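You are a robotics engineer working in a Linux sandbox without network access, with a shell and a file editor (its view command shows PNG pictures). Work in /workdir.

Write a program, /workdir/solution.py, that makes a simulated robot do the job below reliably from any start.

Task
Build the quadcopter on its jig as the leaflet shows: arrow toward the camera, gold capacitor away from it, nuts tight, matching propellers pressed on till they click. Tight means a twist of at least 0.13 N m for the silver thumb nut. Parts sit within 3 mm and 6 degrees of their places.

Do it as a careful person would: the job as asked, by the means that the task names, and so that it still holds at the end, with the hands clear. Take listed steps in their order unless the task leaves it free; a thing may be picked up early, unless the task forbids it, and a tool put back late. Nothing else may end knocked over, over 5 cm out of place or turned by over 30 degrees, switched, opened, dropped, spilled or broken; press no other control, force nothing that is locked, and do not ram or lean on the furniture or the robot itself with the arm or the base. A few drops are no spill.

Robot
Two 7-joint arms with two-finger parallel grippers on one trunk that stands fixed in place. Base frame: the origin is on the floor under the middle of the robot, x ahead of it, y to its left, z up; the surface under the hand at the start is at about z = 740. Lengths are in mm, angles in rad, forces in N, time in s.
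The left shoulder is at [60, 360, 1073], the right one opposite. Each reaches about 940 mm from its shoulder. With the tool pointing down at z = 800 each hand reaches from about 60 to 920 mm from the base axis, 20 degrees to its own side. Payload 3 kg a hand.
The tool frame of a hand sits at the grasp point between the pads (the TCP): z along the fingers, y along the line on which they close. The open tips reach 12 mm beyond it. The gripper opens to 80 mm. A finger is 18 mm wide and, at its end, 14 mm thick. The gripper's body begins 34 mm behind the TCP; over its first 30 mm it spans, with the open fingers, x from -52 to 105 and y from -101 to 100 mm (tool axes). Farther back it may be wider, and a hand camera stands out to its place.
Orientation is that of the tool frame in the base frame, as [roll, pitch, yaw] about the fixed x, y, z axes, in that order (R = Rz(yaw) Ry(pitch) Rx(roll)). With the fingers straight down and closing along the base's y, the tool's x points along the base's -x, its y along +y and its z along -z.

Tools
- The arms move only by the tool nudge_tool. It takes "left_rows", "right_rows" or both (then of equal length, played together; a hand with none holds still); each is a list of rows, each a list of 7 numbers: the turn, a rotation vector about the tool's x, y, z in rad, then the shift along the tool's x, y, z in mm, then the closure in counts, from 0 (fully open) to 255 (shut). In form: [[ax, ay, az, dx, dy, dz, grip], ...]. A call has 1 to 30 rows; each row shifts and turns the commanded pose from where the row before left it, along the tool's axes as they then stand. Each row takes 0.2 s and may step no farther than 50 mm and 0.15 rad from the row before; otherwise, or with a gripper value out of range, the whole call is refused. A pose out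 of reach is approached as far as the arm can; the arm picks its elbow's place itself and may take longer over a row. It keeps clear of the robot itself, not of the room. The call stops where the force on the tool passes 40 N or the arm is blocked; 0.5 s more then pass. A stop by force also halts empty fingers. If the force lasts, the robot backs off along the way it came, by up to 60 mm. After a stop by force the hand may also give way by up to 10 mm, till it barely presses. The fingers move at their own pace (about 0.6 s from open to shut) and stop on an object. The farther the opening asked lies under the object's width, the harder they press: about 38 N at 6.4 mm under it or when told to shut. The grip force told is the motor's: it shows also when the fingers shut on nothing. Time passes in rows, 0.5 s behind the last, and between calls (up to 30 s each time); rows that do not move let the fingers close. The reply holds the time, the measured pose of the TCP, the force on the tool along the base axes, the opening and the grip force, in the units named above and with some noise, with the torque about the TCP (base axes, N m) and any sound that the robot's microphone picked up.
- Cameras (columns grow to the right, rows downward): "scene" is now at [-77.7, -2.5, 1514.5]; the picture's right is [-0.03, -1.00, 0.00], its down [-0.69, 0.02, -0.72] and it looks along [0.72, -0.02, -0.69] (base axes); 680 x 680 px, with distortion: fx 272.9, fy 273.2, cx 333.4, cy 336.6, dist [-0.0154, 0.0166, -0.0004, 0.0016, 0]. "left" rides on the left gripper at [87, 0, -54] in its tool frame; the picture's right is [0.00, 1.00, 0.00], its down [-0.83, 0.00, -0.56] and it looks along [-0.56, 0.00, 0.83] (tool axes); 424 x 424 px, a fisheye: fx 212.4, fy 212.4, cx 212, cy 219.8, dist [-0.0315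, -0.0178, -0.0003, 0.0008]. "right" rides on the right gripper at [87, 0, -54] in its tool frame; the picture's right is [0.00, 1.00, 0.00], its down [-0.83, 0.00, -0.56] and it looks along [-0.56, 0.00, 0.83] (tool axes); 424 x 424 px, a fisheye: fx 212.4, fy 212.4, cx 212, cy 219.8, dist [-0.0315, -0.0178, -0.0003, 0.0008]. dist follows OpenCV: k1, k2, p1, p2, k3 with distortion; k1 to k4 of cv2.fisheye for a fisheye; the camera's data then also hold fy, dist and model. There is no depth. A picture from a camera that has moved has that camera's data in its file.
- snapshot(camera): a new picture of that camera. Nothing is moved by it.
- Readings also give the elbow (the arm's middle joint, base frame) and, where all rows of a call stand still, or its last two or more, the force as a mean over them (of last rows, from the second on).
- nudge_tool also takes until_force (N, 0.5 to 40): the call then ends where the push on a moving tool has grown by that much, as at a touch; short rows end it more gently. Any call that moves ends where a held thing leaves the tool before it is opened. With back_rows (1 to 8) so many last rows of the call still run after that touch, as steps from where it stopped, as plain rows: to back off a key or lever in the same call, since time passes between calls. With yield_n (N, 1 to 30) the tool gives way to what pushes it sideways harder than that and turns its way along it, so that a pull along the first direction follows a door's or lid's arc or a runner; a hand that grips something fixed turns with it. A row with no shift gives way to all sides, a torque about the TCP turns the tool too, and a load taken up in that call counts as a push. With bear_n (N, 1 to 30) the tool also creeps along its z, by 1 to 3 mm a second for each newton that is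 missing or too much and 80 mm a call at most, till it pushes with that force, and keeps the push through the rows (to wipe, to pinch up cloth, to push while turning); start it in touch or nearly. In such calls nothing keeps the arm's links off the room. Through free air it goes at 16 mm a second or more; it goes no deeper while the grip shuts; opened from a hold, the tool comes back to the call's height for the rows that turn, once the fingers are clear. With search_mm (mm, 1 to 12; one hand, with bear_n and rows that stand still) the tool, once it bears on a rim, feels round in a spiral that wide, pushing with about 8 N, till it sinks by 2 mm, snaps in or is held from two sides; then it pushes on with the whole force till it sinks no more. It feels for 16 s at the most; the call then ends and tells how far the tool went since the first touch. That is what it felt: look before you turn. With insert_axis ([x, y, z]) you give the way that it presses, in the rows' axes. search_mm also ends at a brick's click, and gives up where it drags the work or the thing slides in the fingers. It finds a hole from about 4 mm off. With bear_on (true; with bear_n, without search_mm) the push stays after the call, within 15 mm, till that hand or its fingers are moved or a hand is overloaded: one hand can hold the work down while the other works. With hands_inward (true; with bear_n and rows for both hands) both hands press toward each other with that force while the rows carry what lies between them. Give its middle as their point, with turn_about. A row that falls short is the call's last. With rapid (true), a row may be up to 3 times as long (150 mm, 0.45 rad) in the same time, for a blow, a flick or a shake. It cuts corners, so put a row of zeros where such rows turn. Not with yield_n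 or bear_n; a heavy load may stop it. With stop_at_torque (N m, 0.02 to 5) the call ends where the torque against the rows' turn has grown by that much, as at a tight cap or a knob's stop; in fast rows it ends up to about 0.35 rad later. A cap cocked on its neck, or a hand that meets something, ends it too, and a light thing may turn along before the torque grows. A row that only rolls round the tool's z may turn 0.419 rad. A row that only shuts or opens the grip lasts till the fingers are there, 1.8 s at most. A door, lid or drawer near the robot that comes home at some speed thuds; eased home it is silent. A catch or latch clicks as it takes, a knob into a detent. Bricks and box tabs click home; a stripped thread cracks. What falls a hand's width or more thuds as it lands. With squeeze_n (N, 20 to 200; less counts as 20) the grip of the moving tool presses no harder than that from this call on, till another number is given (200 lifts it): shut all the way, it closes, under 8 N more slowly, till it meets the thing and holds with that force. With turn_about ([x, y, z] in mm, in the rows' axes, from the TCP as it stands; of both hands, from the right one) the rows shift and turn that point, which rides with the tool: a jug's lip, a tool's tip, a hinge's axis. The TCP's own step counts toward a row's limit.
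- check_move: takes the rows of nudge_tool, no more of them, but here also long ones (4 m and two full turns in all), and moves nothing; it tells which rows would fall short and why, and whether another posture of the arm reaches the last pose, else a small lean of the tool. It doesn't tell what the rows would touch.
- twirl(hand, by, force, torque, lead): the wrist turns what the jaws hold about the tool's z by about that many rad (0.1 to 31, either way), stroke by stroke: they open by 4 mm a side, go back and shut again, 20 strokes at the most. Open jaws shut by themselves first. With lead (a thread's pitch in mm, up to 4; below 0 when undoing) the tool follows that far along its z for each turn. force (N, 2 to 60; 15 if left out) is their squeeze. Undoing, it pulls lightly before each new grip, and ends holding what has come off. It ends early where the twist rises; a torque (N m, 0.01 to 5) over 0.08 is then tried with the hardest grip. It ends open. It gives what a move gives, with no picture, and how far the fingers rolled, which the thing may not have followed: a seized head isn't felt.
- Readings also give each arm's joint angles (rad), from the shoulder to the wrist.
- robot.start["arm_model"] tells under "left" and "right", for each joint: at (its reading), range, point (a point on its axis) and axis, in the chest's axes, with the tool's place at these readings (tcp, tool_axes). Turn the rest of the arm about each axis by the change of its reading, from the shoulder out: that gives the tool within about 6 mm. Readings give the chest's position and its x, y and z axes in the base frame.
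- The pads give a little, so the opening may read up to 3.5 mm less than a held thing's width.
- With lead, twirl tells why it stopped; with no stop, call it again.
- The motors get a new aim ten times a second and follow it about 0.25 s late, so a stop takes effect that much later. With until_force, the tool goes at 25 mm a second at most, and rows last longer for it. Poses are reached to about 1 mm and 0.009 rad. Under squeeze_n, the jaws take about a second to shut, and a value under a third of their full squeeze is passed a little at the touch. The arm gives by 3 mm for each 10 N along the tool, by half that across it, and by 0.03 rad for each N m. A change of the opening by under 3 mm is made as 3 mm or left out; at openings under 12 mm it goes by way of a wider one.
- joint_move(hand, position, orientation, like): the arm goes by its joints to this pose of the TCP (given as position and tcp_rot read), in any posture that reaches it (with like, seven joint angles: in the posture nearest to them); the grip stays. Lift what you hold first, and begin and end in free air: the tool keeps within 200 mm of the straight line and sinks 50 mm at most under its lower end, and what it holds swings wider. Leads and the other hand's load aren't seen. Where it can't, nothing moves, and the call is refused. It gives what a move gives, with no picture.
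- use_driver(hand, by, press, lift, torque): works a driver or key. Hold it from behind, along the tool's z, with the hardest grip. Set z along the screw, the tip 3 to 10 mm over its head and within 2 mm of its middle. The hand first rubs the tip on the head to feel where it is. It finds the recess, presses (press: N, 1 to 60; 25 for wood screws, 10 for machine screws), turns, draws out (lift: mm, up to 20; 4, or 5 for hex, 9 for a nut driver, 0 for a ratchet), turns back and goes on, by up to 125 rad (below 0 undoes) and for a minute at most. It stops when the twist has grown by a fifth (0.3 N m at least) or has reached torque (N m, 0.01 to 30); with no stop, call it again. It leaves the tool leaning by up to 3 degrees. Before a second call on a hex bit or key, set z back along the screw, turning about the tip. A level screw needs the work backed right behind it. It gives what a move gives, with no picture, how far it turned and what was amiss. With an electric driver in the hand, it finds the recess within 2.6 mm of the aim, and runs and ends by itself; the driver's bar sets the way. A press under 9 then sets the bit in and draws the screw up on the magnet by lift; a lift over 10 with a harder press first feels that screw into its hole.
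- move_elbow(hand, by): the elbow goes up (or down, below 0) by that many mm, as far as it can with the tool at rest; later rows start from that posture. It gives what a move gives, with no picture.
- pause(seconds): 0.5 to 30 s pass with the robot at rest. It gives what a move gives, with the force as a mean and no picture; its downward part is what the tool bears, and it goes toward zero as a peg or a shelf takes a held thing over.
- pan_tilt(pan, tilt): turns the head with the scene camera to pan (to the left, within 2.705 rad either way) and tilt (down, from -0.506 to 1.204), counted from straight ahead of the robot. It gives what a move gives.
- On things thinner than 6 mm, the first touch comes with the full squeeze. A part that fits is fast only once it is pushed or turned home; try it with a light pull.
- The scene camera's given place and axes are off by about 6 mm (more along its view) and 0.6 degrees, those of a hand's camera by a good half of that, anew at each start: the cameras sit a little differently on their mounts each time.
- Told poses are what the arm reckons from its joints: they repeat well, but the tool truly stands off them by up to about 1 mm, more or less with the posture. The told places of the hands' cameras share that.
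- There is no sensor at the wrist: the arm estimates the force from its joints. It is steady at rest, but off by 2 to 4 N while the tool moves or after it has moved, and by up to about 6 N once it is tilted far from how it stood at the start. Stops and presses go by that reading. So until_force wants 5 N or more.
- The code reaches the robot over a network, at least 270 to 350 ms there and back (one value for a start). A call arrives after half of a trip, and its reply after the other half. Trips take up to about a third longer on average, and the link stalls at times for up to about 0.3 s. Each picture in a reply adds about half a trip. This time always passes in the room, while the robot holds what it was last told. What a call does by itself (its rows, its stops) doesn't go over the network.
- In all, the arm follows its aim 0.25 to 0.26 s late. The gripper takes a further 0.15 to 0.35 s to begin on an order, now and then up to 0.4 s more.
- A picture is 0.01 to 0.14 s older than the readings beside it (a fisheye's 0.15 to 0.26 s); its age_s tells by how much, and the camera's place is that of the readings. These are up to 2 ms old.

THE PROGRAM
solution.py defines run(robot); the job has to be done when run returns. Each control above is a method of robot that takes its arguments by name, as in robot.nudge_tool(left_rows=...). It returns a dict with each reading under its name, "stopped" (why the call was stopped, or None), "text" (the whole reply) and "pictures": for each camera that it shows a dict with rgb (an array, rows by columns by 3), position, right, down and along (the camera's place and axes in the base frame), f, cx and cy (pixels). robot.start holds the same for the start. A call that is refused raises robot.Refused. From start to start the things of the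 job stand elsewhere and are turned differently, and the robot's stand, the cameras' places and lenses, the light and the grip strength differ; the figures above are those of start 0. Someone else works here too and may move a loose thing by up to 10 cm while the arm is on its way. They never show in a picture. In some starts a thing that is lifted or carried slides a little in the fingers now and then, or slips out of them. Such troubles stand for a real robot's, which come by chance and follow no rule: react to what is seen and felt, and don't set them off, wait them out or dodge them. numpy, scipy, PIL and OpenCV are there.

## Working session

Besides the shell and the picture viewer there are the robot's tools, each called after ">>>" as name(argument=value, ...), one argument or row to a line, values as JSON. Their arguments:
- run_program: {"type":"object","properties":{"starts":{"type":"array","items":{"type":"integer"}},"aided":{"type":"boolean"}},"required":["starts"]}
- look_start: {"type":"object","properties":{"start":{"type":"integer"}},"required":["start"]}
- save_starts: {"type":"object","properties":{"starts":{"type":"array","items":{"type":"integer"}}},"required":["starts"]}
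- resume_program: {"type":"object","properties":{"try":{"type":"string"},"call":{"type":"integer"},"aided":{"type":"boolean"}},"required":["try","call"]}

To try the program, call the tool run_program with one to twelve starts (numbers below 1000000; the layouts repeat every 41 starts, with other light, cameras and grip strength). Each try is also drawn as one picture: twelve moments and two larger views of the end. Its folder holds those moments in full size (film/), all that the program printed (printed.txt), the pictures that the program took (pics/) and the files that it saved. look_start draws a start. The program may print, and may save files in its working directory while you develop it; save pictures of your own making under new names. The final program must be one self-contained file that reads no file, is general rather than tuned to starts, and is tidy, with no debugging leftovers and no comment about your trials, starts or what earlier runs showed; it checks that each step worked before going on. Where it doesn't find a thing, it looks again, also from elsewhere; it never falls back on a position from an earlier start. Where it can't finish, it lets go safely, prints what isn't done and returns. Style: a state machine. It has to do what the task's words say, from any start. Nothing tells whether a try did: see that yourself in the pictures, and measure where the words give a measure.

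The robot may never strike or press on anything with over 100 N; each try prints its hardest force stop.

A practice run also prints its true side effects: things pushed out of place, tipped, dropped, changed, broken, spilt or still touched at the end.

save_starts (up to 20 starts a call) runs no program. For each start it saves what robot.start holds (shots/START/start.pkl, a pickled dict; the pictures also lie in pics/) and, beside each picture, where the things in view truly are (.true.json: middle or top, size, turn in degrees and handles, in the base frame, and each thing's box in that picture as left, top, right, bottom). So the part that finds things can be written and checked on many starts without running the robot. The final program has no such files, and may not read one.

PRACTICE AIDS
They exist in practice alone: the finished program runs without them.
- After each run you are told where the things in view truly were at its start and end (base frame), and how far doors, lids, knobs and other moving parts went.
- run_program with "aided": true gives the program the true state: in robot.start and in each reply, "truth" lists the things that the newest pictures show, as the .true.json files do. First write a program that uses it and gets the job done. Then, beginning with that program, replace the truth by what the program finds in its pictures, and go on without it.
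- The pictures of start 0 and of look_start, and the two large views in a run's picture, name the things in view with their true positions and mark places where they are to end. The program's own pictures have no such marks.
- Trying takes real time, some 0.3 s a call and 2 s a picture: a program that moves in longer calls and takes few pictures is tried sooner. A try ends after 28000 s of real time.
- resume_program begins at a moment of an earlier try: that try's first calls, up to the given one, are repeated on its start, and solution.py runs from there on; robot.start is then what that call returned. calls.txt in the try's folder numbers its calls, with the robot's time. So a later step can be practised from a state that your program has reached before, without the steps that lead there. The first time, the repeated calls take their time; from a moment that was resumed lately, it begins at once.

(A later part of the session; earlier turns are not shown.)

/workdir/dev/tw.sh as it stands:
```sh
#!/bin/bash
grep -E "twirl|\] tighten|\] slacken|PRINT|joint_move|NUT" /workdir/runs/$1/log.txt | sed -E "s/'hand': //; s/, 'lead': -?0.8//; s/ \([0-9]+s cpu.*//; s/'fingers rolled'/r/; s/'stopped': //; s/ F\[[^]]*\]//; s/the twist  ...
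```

```bash
cd /workdir; dev/tw.sh 038_start18 | head -50; echo; dev/tw.sh 038_start23 | head -50; echo; dev/tw.sh 039_start23 | head -70
```

```text
[330] tighten far left nut
   #331 {'left', 'by': 31, f: 30, tq: 0.2} -> p[781.8, 32.5, 820.2] M[0.01, 0.31, -0.13] g28.8/0.1 {r: '19.722', n: '7'}
   #332 {'left', 'by': 31, f: 30, tq: 0.2} -> p[782.0, 32.7, 817.8] M[-0.05, -0.05, -0.41] g28.8/0.0 {r: '15.533', n: '6'}
   #333 {'left', 'by': 31, f: 30, tq: 0.2} -> p[782.0, 31.9, 817.5] M[0.05, 0.24, -0.08] g29.0/0.0 {'STOP', r: '2.374', n: '3'}
   #334 {'left', 'by': 5, f: 30, tq: 0.2} -> p[782.0, 31.4, 817.7] M[-0.14, 0.31, -0.09] g28.8/0.1 {'STOP', r: '0.035', n: '2'}
   #335 {'left', 'by': 1.2, f: 60, tq: 0.35} -> p[782.1, 32.2, 817.7] M[-0.22, 0.05, -0.23] g28.8/0.1 {r: '1.204', n: '2'}
[368] tighten far right nut
   #369 {'right', 'by': 31, f: 30, tq: 0.2} -> p[782.4, -32.6, 821.7] M[0.03, -0.04, 0.04] g28.8/0.1 {r: '17.104', n: '6'}
   #370 {'right', 'by': 31, f: 30, tq: 0.2} -> p[781.4, -31.7, 819.8] M[-0.22, 0.02, -0.17] g28.8/0.1 {r: '15.708', n: '6'}
   #371 {'right', 'by': 31, f: 30, tq: 0.2} -> p[782.1, -32.1, 819.6] M[-0.25, 0.13, -0.05] g28.8/0.0 {'STOP', r: '5.009', n: '4'}
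   #372 {'right', 'by': 5, f: 30, tq: 0.2} -> p[782.2, -32.5, 819.7] M[0.03, -0.05, -0.14] g28.8/0.0 {'STOP', r: '0.506', n: '2'}
   #373 {'right', 'by': 1.2, f: 60, tq: 0.35} -> p[781.5, -32.4, 819.4] M[-0.31, -0.1, -0.24] g28.8/0.0 {r: '1.204', n: '2'}
[406] tighten near right nut
   #407 {'right', 'by': 31, f: 30, tq: 0.2} -> p[717.6, -32.2, 821.7] M[-0.02, -0.05, 0.04] g29.0/0.1 {r: '17.802', n: '7'}
   #408 {'right', 'by': 31, f: 30, tq: 0.2} -> p[718.5, -32.6, 819.0] M[-0.19, 0.04, -0.16] g28.8/0.0 {r: '15.708', n: '6'}
   #409 {'right', 'by': 31, f: 30, tq: 0.2} -> p[717.4, -31.9, 818.7] M[0.03, -0.09, -0.13] g28.8/0.1 {'STOP', r: '4.102', n: '4'}
   #410 {'right', 'by': 5, f: 30, tq: 0.2} -> p[717.3, -31.6, 818.6] M[-0.36, -0.02, -0.08] g28.8/0.1 {'STOP', r: '2.094', n: '4'}
   #411 {'right', 'by': 5, f: 30, tq: 0.2} -> p[717.3, -31.5, 819.0] M[-0.09, 0.17, -0.02] g28.8/0.0 {'STOP', r: '3.194', n: '5'}
   #412 {'right', 'by': 5, f: 30, tq: 0.2} -> p[717.1, -31.3, 819.0] M[-0.19, -0.12, -0.21] g28.8/0.0 {'STOP', r: '0.384', n: '2'}
   #413 {'right', 'by': 1.2, f: 60, tq: 0.35} -> p[717.3, -30.8, 819.1] M[0.01, 0.11, -0.17] g28.8/0.0 {r: '1.204', n: '2'}
[447] tighten near left nut
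   #448 {'left', 'by': 31, f: 30, tq: 0.2} -> p[717.7, 31.9, 819.8] M[-0.02, -0.23, -0.07] g28.8/0.1 {r: '19.373', n: '7'}
   #449 {'left', 'by': 31, f: 30, tq: 0.2} -> p[718.0, 31.4, 818.1] M[0.0, -0.13, -0.26] g28.8/0.0 {r: '15.708', n: '6'}
   #450 {'left', 'by': 31, f: 30, tq: 0.2} -> p[718.4, 34.8, 818.3] M[0.19, 0.1, -0.1] g29.2/0.1 {r: '6.318', n: '8', 'q': '[-0.258, 1.363, 1.204, 1.299, -1.274, 1.285, -3.663]'}
   #451 {'left', 'by': 31, f: 30, tq: 0.2} -> p[718.3, 34.9, 818.2] M[0.25, 0.17, -0.04] g18.2/27.0 {'the arm has no room for the strokes', r: '0.035', n: '5', 'q': '[-0.26, 1.367, 1.21, 1.2
   #452 {'left', 'by': 31, f: 30, tq: 0.2} -> p[718.3, 34.9, 818.2] M[0.26, 0.01, -0.06] g18.2/27.0 {'the arm has no room for the strokes', r: '0.035', n: '5', 'q': '[-0.262, 1.375, 1.22, 1.
   #453 {'left', 'by': 31, f: 30, tq: 0.2} -> p[718.3, 35.0, 818.2] M[0.2, 0.19, 0.02] g18.2/27.2 {'the arm has no room for the strokes', r: '0.035', n: '5', 'q': '[-0.262, 1.379, 1.223, 1.2
   #454 {'left', 'by': 31, f: 30, tq: 0.2} -> p[718.2, 35.0, 818.2] M[0.17, 0.07, -0.07] g18.2/27.1 {'the arm has no room for the strokes', r: '0.035', n: '5', 'q': '[-0.262, 1.382, 1.227, 1
   #455 {'left', 'by': 31, f: 30, tq: 0.2} -> p[718.2, 35.0, 818.2] M[0.17, 0.11, -0.01] g18.2/26.8 {'the arm has no room for the strokes', r: '0.035', n: '5', 'q': '[-0.262, 1.384, 1.229, 1
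   #456 {'left', 'by': 31, f: 30, tq: 0.2} -> p[718.2, 35.0, 818.2] M[0.17, -0.01, -0.08] g18.2/26.5 {'the arm has no room for the strokes', r: '0.035', n: '5', 'q': '[-0.264, 1.384, 1.23, 1
   #457 {'left', 'by': 31, f: 30, tq: 0.2} -> p[718.2, 35.0, 818.2] M[0.19, 0.12, -0.02] g18.2/27.3 {'the arm has no room for the strokes', r: '0.035', n: '5', 'q': '[-0.264, 1.384, 1.23, 1.
   #458 {'left', 'by': 31, f: 30, tq: 0.2} -> p[718.1, 35.1, 818.2] M[0.16, 0.09, 0.01] g18.2/26.6 {'the arm has no room for the strokes', r: '0.035', n: '5', 'q': '[-0.264, 1.386, 1.232, 1.
   #459 {'left', 'by': 31, f: 30, tq: 0.2} -> p[718.1, 35.1, 818.2] M[0.17, -0.07, -0.05] g18.2/26.8 {'the arm has no room for the strokes', r: '0.035', n: '5', 'q': '[-0.264, 1.386, 1.232, 
   #460 {'left', 'by': 31, f: 30, tq: 0.2} -> p[718.1, 35.1, 818.1] M[0.15, -0.06, -0.05] g18.2/26.2 {'the arm has no room for the strokes', r: '0.035', n: '5', 'q': '[-0.264, 1.386, 1.232, 
   PRINT near left nut: the nut doesn't get tight
   PRINT near left nut: the fingers didn't get round the part as they should
   PRINT near left nut: the fingers didn't get round the part as they should
   PRINT near left nut: the part lies differently than it seemed
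   PRINT near left nut: the fingers didn't get round the part as they should
   PRINT near left nut: the part lies differently than it seemed
   PRINT near left nut: the fingers didn't get round the part as they should
   PRINT near left nut: the part lies differently than it seemed
   PRINT near left nut: the part lies differently than it seemed
   PRINT Not done: near left nut, far right propeller, near right propeller, near left propeller, far left propeller

[344] tighten far left nut
   #345 {'left', 'by': 31, f: 30, tq: 0.2} -> p[782.7, 31.9, 821.3] M[0.02, 0.3, 0.21] g29.2/0.0 {r: '19.548', n: '7'}
   #346 {'left', 'by': 31, f: 30, tq: 0.2} -> p[783.2, 32.0, 819.1] M[0.1, 0.4, 0.3] g29.0/0.0 {r: '15.708', n: '6'}
   #347 {'left', 'by': 31, f: 30, tq: 0.2} -> p[782.9, 32.2, 819.6] M[0.03, 0.18, 0.27] g29.0/0.1 {'STOP', r: '3.211', n: '4'}
   #348 {'left', 'by': 5, f: 30, tq: 0.2} -> p[783.1, 32.4, 819.5] M[0.01, 0.43, 0.12] g29.0/0.0 {'STOP', r: '0.524', n: '2'}
   #349 {'left', 'by': 1.2, f: 60, tq: 0.35} -> p[784.2, 32.1, 819.7] M[-0.01, 0.04, 0.28] g28.8/0.0 {r: '1.204', n: '2'}
[383] tighten far right nut
   #384 {'right', 'by': 31, f: 30, tq: 0.2} -> p[781.3, -31.7, 821.0] M[-0.04, -0.1, 0.15] g29.0/0.2 {r: '17.104', n: '6'}
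   #385 {'right', 'by': 31, f: 30, tq: 0.2} -> p[780.9, -32.8, 817.9] M[-0.03, -0.11, 0.2] g29.0/0.1 {r: '15.708', n: '6'}
   #386 {'right', 'by': 31, f: 30, tq: 0.2} -> p[780.9, -32.4, 817.5] M[0.16, -0.2, 0.22] g29.0/0.0 {'STOP', r: '4.992', n: '4'}
   #387 {'right', 'by': 5, f: 30, tq: 0.2} -> p[780.6, -32.6, 817.4] M[0.18, -0.07, 0.26] g29.0/0.0 {'STOP', r: '2.478', n: '4'}
   #388 {'right', 'by': 5, f: 30, tq: 0.2} -> p[780.6, -33.0, 817.3] M[0.04, -0.19, 0.24] g29.0/0.1 {'STOP', r: '2.845', n: '5'}
   #389 {'right', 'by': 5, f: 30, tq: 0.2} -> p[781.0, -32.7, 817.4] M[0.07, -0.08, 0.23] g29.0/0.1 {'STOP', r: '3.857', n: '5'}
   #390 {'right', 'by': 5, f: 30, tq: 0.2} -> p[780.6, -32.1, 817.1] M[0.11, -0.17, 0.14] g29.2/0.0 {r: '4.992', n: '4'}
   #391 {'right', 'by': 31, f: 30, tq: 0.2} -> p[780.7, -31.9, 816.8] M[0.1, -0.07, 0.1] g29.0/0.0 {'STOP', r: '0.192', n: '2'}
   #392 {'right', 'by': 5, f: 30, tq: 0.2} -> p[780.5, -32.4, 816.7] M[0.22, -0.22, 0.24] g29.0/0.0 {'STOP', r: '4.416', n: '5'}
   #393 {'right', 'by': 5, f: 30, tq: 0.2} -> p[781.0, -33.0, 817.0] M[0.02, -0.14, 0.1] g29.0/0.0 {'STOP', r: '1.414', n: '4'}
   #394 {'right', 'by': 5, f: 30, tq: 0.2} -> p[781.0, -33.2, 817.0] M[0.11, -0.11, 0.24] g29.0/0.0 {'STOP', r: '0.035', n: '2'}
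   #395 {'right', 'by': 1.2, f: 60, tq: 0.35} -> p[780.4, -32.6, 817.0] M[0.11, -0.2, 0.15] g29.0/0.0 {r: '1.204', n: '2'}
   PRINT near right nut: the part isn't where it was seen
   PRINT near right nut: the fingers didn't get round the part as they should
[463] tighten near right nut
   #464 {'right', 'by': 31, f: 30, tq: 0.2} -> p[717.5, -32.7, 819.9] M[0.0, -0.14, 0.05] g29.0/0.1 {r: '17.802', n: '7'}
   #465 {'right', 'by': 31, f: 30, tq: 0.2} -> p[717.7, -32.2, 817.5] M[0.13, -0.22, 0.07] g29.0/0.1 {r: '15.708', n: '6'}
   #466 {'right', 'by': 31, f: 30, tq: 0.2} -> p[717.3, -31.2, 817.6] M[0.03, -0.12, 0.11] g29.0/0.1 {'STOP', r: '4.59', n: '4'}
   #467 {'right', 'by': 5, f: 30, tq: 0.2} -> p[717.0, -31.7, 817.3] M[-0.03, -0.28, 0.2] g29.2/0.1 {r: '4.992', n: '5'}
   #468 {'right', 'by': 31, f: 30, tq: 0.2} -> p[716.9, -31.4, 817.4] M[0.28, -0.05, 0.25] g29.0/0.0 {r: '9.599', n: '7'}
   #469 {'right', 'by': 31, f: 30, tq: 0.2} -> p[717.3, -31.2, 817.2] M[0.22, -0.2, 0.13] g29.0/0.0 {'STOP', r: '4.084', n: '7'}
   #470 {'right', 'by': 5, f: 30, tq: 0.2} -> p[717.0, -31.3, 817.1] M[-0.04, -0.16, 0.11] g29.2/0.0 {r: '4.992', n: '2'}
   #471 {'right', 'by': 31, f: 30, tq: 0.2} -> p[716.9, -31.3, 817.2] M[0.23, -0.37, 0.1] g29.0/0.1 {'STOP', r: '0.192', n: '2'}
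   #472 {'right', 'by': 5, f: 30, tq: 0.2} -> p[715.9, -30.8, 817.1] M[0.1, -0.17, 0.09] g29.0/0.1 {r: '4.992', n: '5'}
   #473 {'right', 'by': 31, f: 30, tq: 0.2} -> p[716.3, -30.9, 817.3] M[0.1, -0.29, 0.05] g29.0/0.1 {'STOP', r: '0.035', n: '2'}
   PRINT near right nut: the nut doesn't get tight
[487] tighten near right nut
   #488 {'right', 'by': 31, f: 30, tq: 0.2} -> p[716.7, -31.6, 818.2] M[0.05, -0.25, 0.15] g29.0/0.0 {'STOP', r: '2.094', n: '6'}
   #489 {'right', 'by': 5, f: 30, tq: 0.2} -> p[717.1, -31.7, 818.3] M[0.12, -0.31, 0.08] g29.0/0.0 {r: '4.992', n: '5'}
   #490 {'right', 'by': 31, f: 30, tq: 0.2} -> p[717.2, -32.2, 817.9] M[0.04, -0.29, 0.05] g29.0/0.1 {'STOP', r: '0.017', n: '2'}
   #491 {'right', 'by': 5, f: 30, tq: 0.2} -> p[716.7, -32.1, 818.4] M[0.17, -0.25, 0.1] g29.2/0.1 {r: '4.992', n: '5'}
   #492 {'right', 'by': 31, f: 30, tq: 0.2} -> p[716.6, -31.7, 818.7] M[0.15, -0.19, 0.13] g29.0/0.1 {'STOP', r: '0.192', n: '2'}
   #493 {'right', 'by': 5, f: 30, tq: 0.2} -> p[716.9, -31.9, 818.8] M[0.18, -0.21, 0.16] g29.2/0.1 {r: '4.992', n: '5'}
   #494 {'right', 'by': 31, f: 30, tq: 0.2} -> p[716.5, -31.7, 818.9] M[0.27, -0.33, 0.05] g29.0/0.0 {'STOP', r: '2.775', n: '4'}
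   #495 {'right', 'by': 5, f: 30, tq: 0.2} -> p[716.5, -30.7, 818.9] M[0.05, -0.14, 0.09] g29.2/0.0 {r: '4.992', n: '4'}
   #496 {'right', 'by': 31, f: 30, tq: 0.2} -> p[717.4, -32.2, 819.2] M[0.26, -0.27, 0.15] g29.0/0.0 {'STOP', r: '6.72', n: '7'}
   #497 {'right', 'by': 5, f: 30, tq: 0.2} -> p[717.5, -31.1, 819.1] M[0.2, -0.37, 0.15] g29.0/0.0 {'STOP', r: '1.134', n: '3'}
   #498 {'right', 'by': 5, f: 30, tq: 0.2} -> p[717.1, -31.2, 819.3] M[0.16, -0.2, 0.12] g29.0/0.1 {'STOP', r: '2.845', n: '5'}
   #499 {'right', 'by': 5, f: 30, tq: 0.2} -> p[716.8, -31.3, 819.3] M[0.1, -0.33, 0.17] g29.2/0.1 {r: '4.992', n: '6'}
   #500 {'right', 'by': 31, f: 30, tq: 0.2} -> p[716.7, -31.3, 819.3] M[0.21, -0.17, 0.06] g29.0/0.0 {'STOP', r: '0.192', n: '2'}
   #501 {'right', 'by': 5, f: 30, tq: 0.2} -> p[716.8, -31.5, 819.1] M[0.25, -0.24, 0.1] g29.0/0.1 {'STOP', r: '4.782', n: '6'}
   #502 {'right', 'by': 5, f: 30, tq: 0.2} -> p[716.7, -31.5, 819.0] M[0.36, -0.19, 0.15] g29.0/0.1 {'STOP', r: '0.384', n: '2'}
   #503 {'right', 'by': 1.2, f: 60, tq: 0.35} -> p[716.9, -31.3, 819.2] M[0.11, -0.24, 0.13] g29.0/0.1 {r: '1.204', n: '2'}

[463] tighten near right nut
   #465 {'right', 'by': 31, f: 30, tq: 0.15} -> p[717.6, -32.7, 820.6] M[0.01, -0.21, 0.03] g29.0/0.0 {r: '17.802', n: '7'}
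   NUT [] (17.802, False) []
   #467 {'right', 'by': 31, f: 30, tq: 0.15} -> p[717.6, -32.2, 818.6] M[-0.1, -0.25, 0.08] g29.0/0.1 {r: '15.708', n: '6'}
   NUT  (15.708, False) []
   #469 {'right', 'by': 31, f: 30, tq: 0.15} -> p[717.5, -31.5, 817.7] M[0.16, -0.21, 0.1] g29.0/0.0 {'STOP', r: '4.084', n: '4'}
   NUT  (4.084, True) []
   #471 {'right', 'by': 1.5, f: 60, tq: 0.13} -> p[717.4, -31.3, 817.8] M[0.08, -0.11, 0.11] g28.8/0.0 {'STOP', r: '0.017', n: '2'}
   NUT  (0.017, True) []
   #473 {'right', 'by': 1.5, f: 60, tq: 0.15} -> p[717.9, -30.6, 817.7] M[-0.06, -0.28, 0.09] g28.8/0.0 {'STOP', r: '0.035', n: '2'}
   NUT  (0.035, True) []
   #475 {'right', 'by': 1.5, f: 60, tq: 0.17} -> p[717.9, -30.4, 817.8] M[0.0, -0.15, 0.08] g28.8/0.0 {'STOP', r: '0.035', n: '2'}
   NUT  (0.035, True) []
   #477 {'right', 'by': 1.5, f: 60, tq: 0.2} -> p[718.0, -29.6, 817.9] M[0.09, -0.14, 0.12] g28.8/0.0 {'STOP', r: '0.035', n: '2'}
   NUT  (0.035, True) []
   #479 {'right', 'by': 1.5, f: 60, tq: 0.13} -> p[718.2, -29.7, 818.1] M[0.14, -0.21, 0.17] g28.8/0.1 {'STOP', r: '0.035', n: '2'}
   NUT  (0.035, True) []
   #481 {'right', 'by': 1.5, f: 60, tq: 0.15} -> p[718.5, -29.8, 818.2] M[0.18, -0.34, 0.11] g28.8/0.1 {'STOP', r: '0.035', n: '2'}
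   NUT  (0.035, True) []
   #483 {'right', 'by': 1.5, f: 60, tq: 0.17} -> p[718.4, -30.0, 818.1] M[0.06, -0.35, 0.15] g28.8/0.1 {'STOP', r: '0.035', n: '2'}
   NUT  (0.035, True) []
   #485 {'right', 'by': 1.5, f: 60, tq: 0.2} -> p[718.3, -29.8, 818.1] M[-0.04, -0.21, 0.21] g28.8/0.0 {'STOP', r: '0.017', n: '2'}
   NUT  (0.017, True) []
   #487 {'right', 'by': 1.5, f: 60, tq: 0.13} -> p[718.3, -29.9, 818.1] M[0.0, -0.34, 0.18] g28.8/0.1 {'STOP', r: '0.0', n: '2'}
   NUT  (0.0, True) []
   #489 {'right', 'by': 1.5, f: 60, tq: 0.15} -> p[718.4, -30.0, 818.0] M[0.02, -0.23, 0.18] g28.8/0.0 {'STOP', r: '0.0', n: '2'}
   NUT  (0.0, True) []
   #491 {'right', 'by': 1.5, f: 60, tq: 0.17} -> p[718.3, -29.9, 817.9] M[0.02, -0.19, 0.22] g28.8/0.0 {'STOP', r: '0.017', n: '2'}
   NUT  (0.017, True) []
   #493 {'right', 'by': 1.5, f: 60, tq: 0.2} -> p[718.2, -29.9, 817.8] M[0.03, -0.08, 0.09] g28.8/0.1 {'STOP', r: '0.017', n: '2'}
   NUT  (0.017, True) []
   #495 {'right', 'by': 1.5, f: 60, tq: 0.13} -> p[718.3, -29.9, 817.7] M[0.06, -0.3, 0.1] g28.8/0.1 {'STOP', r: '0.0', n: '2'}
   NUT  (0.0, True) []
   #497 {'right', 'by': 1.5, f: 60, tq: 0.15} -> p[718.3, -30.0, 817.7] M[0.13, -0.37, 0.14] g28.8/0.1 {'STOP', r: '0.0', n: '2'}
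   NUT  (0.0, True) []
   #499 {'right', 'by': 1.5, f: 60, tq: 0.17} -> p[718.3, -30.1, 817.7] M[0.22, -0.4, 0.09] g28.8/0.0 {'STOP', r: '0.017', n: '2'}
   NUT  (0.017, True) []
   #501 {'right', 'by': 1.5, f: 60, tq: 0.2} -> p[718.2, -29.9, 817.6] M[0.01, -0.35, 0.11] g28.8/0.1 {'STOP', r: '0.035', n: '2'}
   NUT  (0.035, True) []
[537] tighten near left nut
   #539 {'left', 'by': 31, f: 30, tq: 0.15} -> p[718.4, 31.7, 820.4] M[-0.06, 0.22, 0.37] g29.0/0.1 {r: '19.373', n: '7'}
   NUT [] (19.373, False) []
   #541 {'left', 'by': 31, f: 30, tq: 0.15} -> p[718.3, 31.7, 819.8] M[-0.03, 0.16, 0.27] g29.0/0.0 {r: '15.708', n: '6'}
   NUT  (15.708, False) []
   #543 {'left', 'by': 31, f: 30, tq: 0.15} -> p[718.5, 31.5, 819.2] M[-0.09, 0.24, 0.23] g29.0/0.1 {'STOP', r: '2.356', n: '3'}
   NUT  (2.356, True) []
   #545 {'left', 'by': 1.5, f: 60, tq: 0.13} -> p[718.2, 31.5, 819.1] M[0.05, 0.43, 0.16] g28.8/0.2 {'STOP', r: '0.017', n: '2'}
   NUT  (0.017, True) []
   #547 {'left', 'by': 1.5, f: 60, tq: 0.15} -> p[718.5, 32.1, 819.0] M[-0.03, 0.26, 0.24] g28.8/0.0 {'STOP', r: '0.035', n: '2'}
   NUT  (0.035, True) []
   #549 {'left', 'by': 1.5, f: 60, tq: 0.17} -> p[718.5, 32.0, 819.0] M[-0.39, 0.4, 0.19] g28.8/0.0 {'STOP', r: '0.035', n: '2'}
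   NUT  (0.035, True) []
   #551 {'left', 'by': 1.5, f: 60, tq: 0.2} -> p[718.6, 32.3, 819.0] M[-0.23, 0.29, 0.11] g28.8/0.1 {'STOP', r: '0.035', n: '2'}
   NUT  (0.035, True) []
   #553 {'left', 'by': 1.5, f: 60, tq: 0.13} -> p[718.9, 32.5, 819.0] M[0.04, 0.18, 0.16] g28.8/0.0 {'STOP', r: '0.035', n: '2'}
   NUT  (0.035, True) []
   #555 {'left', 'by': 1.5, f: 60, tq: 0.15} -> p[718.8, 32.5, 819.1] M[-0.13, 0.28, 0.27] g28.8/0.0 {'STOP', r: '0.035', n: '2'}
   NUT  (0.035, True) []
   #557 {'left', 'by': 1.5, f: 60, tq: 0.17} -> p[718.7, 32.9, 819.1] M[-0.06, 0.3, 0.1] g28.8/0.0 {'STOP', r: '0.017', n: '2'}
   NUT  (0.017, True) []
   #559 {'left', 'by': 1.5, f: 60, tq: 0.2} -> p[718.6, 32.9, 819.1] M[-0.01, 0.23, 0.13] g28.8/0.0 {'STOP', r: '0.017', n: '2'}
   NUT  (0.017, True) []
   #561 {'left', 'by': 1.5, f: 60, tq: 0.13} -> p[718.6, 33.0, 819.2] M[-0.04, 0.06, 0.07] g28.8/0.1 {'STOP', r: '0.0', n: '2'}
   NUT  (0.0, True) []
   #563 {'left', 'by': 1.5, f: 60, tq: 0.15} -> p[718.4, 32.8, 819.2] M[-0.07, 0.21, 0.25] g28.8/0.1 {'STOP', r: '0.0', n: '2'}
   NUT  (0.0, True) []
   #565 {'left', 'by': 1.5, f: 60, tq: 0.17} -> p[718.5, 32.7, 819.0] M[0.06, -0.01, 0.17] g28.8/0.1 {'STOP', r: '0.035', n: '2'}
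   NUT  (0.035, True) []
   #567 {'left', 'by': 1.5, f: 60, tq: 0.2} -> p[718.5, 32.6, 819.0] M[0.08, 0.18, 0.23] g28.8/0.1 {'STOP', r: '0.0', n: '2'}
   NUT  (0.0, True) []
```

```bash
cd /workdir; grep -m3 "'by': 1.5" runs/039_start23/log.txt | cut -c1-330; for s in 14 17 19 22 25 26; do echo == $s; grep -E "OFFSETS|PUSH|  jig " runs/038_start$s/log.txt; grep -E "refine \['.*arm" runs/038_start$s/log.txt | tail -4 | cut -c1-200; done; ls runs/038_start19
```

```text
   #471 t1624.0 twirl {'hand': 'right', 'by': 1.5, 'force': 60, 'torque': 0.13} -> p[717.4, -31.3, 817.8] F[-0.2, 0.3, 0.2] M[0.08, -0.11, 0.11] g28.8/0.0 {'stopped': 'the twist at the wrist rose to the torque asked for', 'fingers rolled': '0.017', 'strokes': '2'}
   #473 t1637.4 twirl {'hand': 'right', 'by': 1.5, 'force': 60, 'torque': 0.15} -> p[717.9, -30.6, 817.7] F[-1.1, 1.0, -0.9] M[-0.06, -0.28, 0.09] g28.8/0.0 {'stopped': 'the twist at the wrist rose to the torque asked for', 'fingers rolled': '0.035', 'strokes': '2'}
   #475 t1650.8 twirl {'hand': 'right', 'by': 1.5, 'force': 60, 'torque': 0.17} -> p[717.9, -30.4, 817.8] F[-0.2, -0.2, -0.7] M[0.0, -0.15, 0.08] g28.8/0.0 {'stopped': 'the twist at the wrist rose to the torque asked for', 'fingers rolled': '0.035', 'strokes': '2'}
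== 14
   jig [749.91  -0.26 740.27   0.     0.    -0.04]
   OFFSETS frame [-0.72  1.91 -1.03 -1.83] jig [-3.27 -0.12 -2.5  -3.81] slack False round 0
   OFFSETS frame [-0.38  2.04 -1.   -1.42] jig [-3.13 -0.1  -2.65 -3.66] slack False round 1
   PUSH [664.7   90.26] -1.88
   OFFSETS frame [-0.68  1.99 -1.07 -1.58] jig [-1.33  1.62 -0.57 -1.36] slack False round 1
   refine ['orange motor arm'] [532, 534, 536] d [-0.82 -0.02  0.23 -0.    0.    0.19] at [838.92 -87.16 762.31 -43.69] tilt 0 agreed 0.77
   refine ['green motor arm'] [570, 572, 574] d [-0.48 -0.9  -0.81  0.01  0.01 -0.66] at [ 660.3   -87.67  761.55 -136.33] tilt 0 agreed 0.80
   refine ['orange motor arm'] [606, 608, 610] d [ 0.57 -1.56 -0.12  0.01  0.   -0.68] at [663.69  90.24 762.25 133.07] tilt 0 agreed 0.92
   refine ['green motor arm'] [638, 640, 642] d [ 0.48 -0.6   0.41  0.    0.   -0.29] at [839.55  86.52 762.13  43.91] tilt 0 agreed 0.80
== 17
   jig [749.73  -0.08 740.28   0.     0.     0.  ]
   OFFSETS frame [ 2.56  1.62 -0.15 -0.04] jig [ 0.62 -1.33 -2.89 -1.76] slack False round 0
   OFFSETS frame [ 2.85  1.77 -0.13  0.29] jig [3.3  1.85 0.04 0.83] slack True round 1
   PUSH [835.67  90.53] 2.85
   OFFSETS frame [ 1.42  1.64 -0.29 -0.26] jig [ 0.15 -0.73 -2.56 -1.43] slack True round 1
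   PUSH [837.89  88.3 ] 1.42
   OFFSETS frame [-0.3   1.7  -0.35 -0.41] jig [-1.57 -0.58 -2.81 -1.87] slack True round 1
   OFFSETS frame [ 0.12  1.84 -0.2  -0.81] jig [-1.77 -0.74 -2.76 -2.67] slack False round 1
   OFFSETS frame [-0.08  1.75 -0.56 -0.27] jig [-1.62 -0.64 -3.05 -1.9 ] slack False round 2
   PUSH [662.4   89.92] -1.85
   OFFSETS frame [-0.22  1.83 -0.18 -0.24] jig [-0.15  0.53 -1.09  0.23] slack False round 2
   refine ['orange motor arm'] [674, 676, 678] d [ 0.78  0.66  1.45 -0.    0.01  0.06] at [838.84 -87.48 762.23 -44.25] tilt 0 agreed 0.82
   refine ['green motor arm'] [753, 755, 757] d [-0.93  0.5   0.47  0.   -0.    0.05] at [ 660.92  -88.08  761.83 -135.38] tilt 0 agreed 0.73
   refine ['orange motor arm'] [791, 793, 795] d [-0.05  0.13  0.6  -0.    0.   -0.01] at [660.83  88.3  761.91 134.74] tilt 0 agreed 0.89
   refine ['green motor arm'] [826, 828, 830] d [ 0.12  0.48  0.1  -0.   -0.    0.38] at [837.71  88.37 760.68  44.91] tilt 0 agreed 0.80
== 19
   jig [750.63  -0.32 740.56   0.     0.     0.12]
   OFFSETS frame [ 1.8   1.5   0.84 -1.69] jig [-0.05 -0.8  -1.95 -4.01] slack False round 0
   OFFSETS frame [ 2.11  1.72  1.05 -1.56] jig [-0.17 -0.78 -1.71 -4.08] slack False round 1
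   PUSH [664.62  91.1 ] -2.13
   OFFSETS frame [ 0.9   1.04  0.36 -2.1 ] jig [ 2.33  1.71  0.87 -0.84] slack False round 1
   refine ['orange motor arm'] [550, 552, 554] d [ 1.21 -0.2   1.17 -0.01  0.02  0.09] at [840.15 -87.32 763.49 -43.61] tilt 0 agreed 0.83
   refine ['green motor arm'] [588, 590, 592] d [-0.1  -1.1  -0.08  0.   -0.   -0.17] at [ 661.87  -89.1   762.08 -134.5 ] tilt 0 agreed 0.70
   refine ['orange motor arm'] [624, 626, 628] d [ 0.67 -0.86 -0.27 -0.    0.01 -0.14] at [662.51  89.86 762.42 133.74] tilt 0 agreed 0.87
   refine ['green motor arm'] [659, 661, 663] d [ 0.08 -0.59 -0.09 -0.    0.    0.05] at [837.26  89.12 761.83  45.98] tilt 0 agreed 0.71
== 22
   jig [750.77  -0.05 740.26   0.     0.    -0.12]
   OFFSETS frame [-1.69  1.33 -0.41  0.86] jig [-2.86 -0.07 -2.4  -0.9 ] slack False round 0
   OFFSETS frame [-0.85  2.15 -0.04  1.23] jig [-2.91 -0.18 -2.4  -0.85] slack False round 1
   PUSH [662.9   89.38] -1.55
   OFFSETS frame [-0.96  1.7  -0.29  1.3 ] jig [-0.83  1.19 -0.5   1.74] slack False round 1
   refine ['orange motor arm'] [525, 527, 529] d [ 1.23  0.58  1.04 -0.01  0.01 -0.02] at [840.29 -87.4  762.74 -43.76] tilt 0 agreed 0.82
   refine ['green motor arm'] [562, 564, 566] d [-0.06  0.15 -0.14  0.    0.   -0.11] at [ 661.52  -88.44  761.92 -135.03] tilt 0 agreed 0.76
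   refine ['orange motor arm'] [600, 602, 604] d [ 0.58  0.37 -0.33 -0.01  0.01 -0.42] at [660.45  87.64 761.98 134.93] tilt 0 agreed 0.77
   refine ['green motor arm'] [632, 634, 636] d [ 0.67  1.32 -0.13  0.    0.01  0.4 ] at [838.84  88.35 761.35  44.24] tilt 0 agreed 0.73
== 25
   jig [749.9    0.37 740.     0.     0.     0.01]
   OFFSETS frame [-2.88  1.3  -0.97  0.95] jig [-5.28 -1.2  -2.47 -0.44] slack False round 0
   OFFSETS frame [-2.57  1.38 -0.93  1.17] jig [-3.58  0.43 -0.31  1.72] slack True round 1
   PUSH [839.84  85.27] -2.57
   OFFSETS frame [-1.69  1.88 -0.74  1.18] jig [-0.76  2.89  1.56  3.4 ] slack True round 1
   PUSH [838.01  87.43] -1.69
   OFFSETS frame [-0.37  1.5  -0.92  1.07] jig [0.79 2.71 1.44 3.38] slack True round 1
   OFFSETS frame [-0.3   1.6  -1.14  1.24] jig [-2.82 -0.88 -2.53 -0.21] slack False round 1
   OFFSETS frame [-0.84  1.2  -1.25  0.91] jig [-2.74 -0.71 -2.47 -0.29] slack False round 2
   PUSH [661.84  88.83] -1.51
   OFFSETS frame [-0.23  1.29 -1.04  1.11] jig [-0.87  0.4  -0.32  2.08] slack False round 2
   refine ['orange motor arm'] [614, 616, 618] d [-0.93  2.86  0.1   0.    0.   -0.01] at [840.04 -85.15 761.49 -43.87] tilt 0 agreed 0.57
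   refine ['green motor arm'] [660, 662, 664] d [-0.02  0.1  -0.2   0.   -0.   -0.07] at [ 660.36  -88.87  761.65 -135.72] tilt 0 agreed 0.80
   refine ['orange motor arm'] [692, 694, 696] d [ 0.25  0.73 -0.14 -0.    0.    0.41] at [659.55  86.73 762.1  135.8 ] tilt 0 agreed 0.79
   refine ['green motor arm'] [724, 726, 728] d [ 0.78  1.2   0.19 -0.    0.01  0.86] at [837.51  88.47 761.48  45.54] tilt 0 agreed 0.73
== 26
   jig [749.58  -0.32 740.21   0.     0.     0.02]
   OFFSETS frame [-0.49  1.43 -1.68 -1.05] jig [-2.11 -0.19 -4.14 -3.5 ] slack False round 0
   OFFSETS frame [-0.23  1.83 -1.43 -0.92] jig [-2.22 -0.28 -4.07 -3.43] slack False round 1
   PUSH [663.46  90.58] -2.18
   OFFSETS frame [-1.18  1.01 -1.85 -1.29] jig [ 0.1   1.82 -1.64 -0.61] slack False round 1
   refine ['orange motor arm'] [537, 539, 541] d [ 1.75 -0.96  1.21  0.01  0.01 -0.18] at [839.14 -88.56 762.3  -44.25] tilt 0 agreed 0.69
   refine ['green motor arm'] [577, 579, 581] d [ 0.28 -1.11  0.16  0.    0.   -0.23] at [ 659.07  -87.    761.43 -136.04] tilt 0 agreed 0.74
   refine ['orange motor arm'] [613, 615, 617] d [ 0.41 -2.28 -0.31  0.    0.01 -0.53] at [662.88  90.41 761.63 133.74] tilt 0 agreed 0.90
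   refine ['green motor arm'] [647, 649, 651] d [ 0.51 -3.13 -0.34  0.01  0.   -0.72] at [840.33  86.2  760.79  43.63] tilt 0 agreed 0.80
calls.txt
film
film.png
fits.pkl
log.txt
pics
printed.txt
solution.py
states
```

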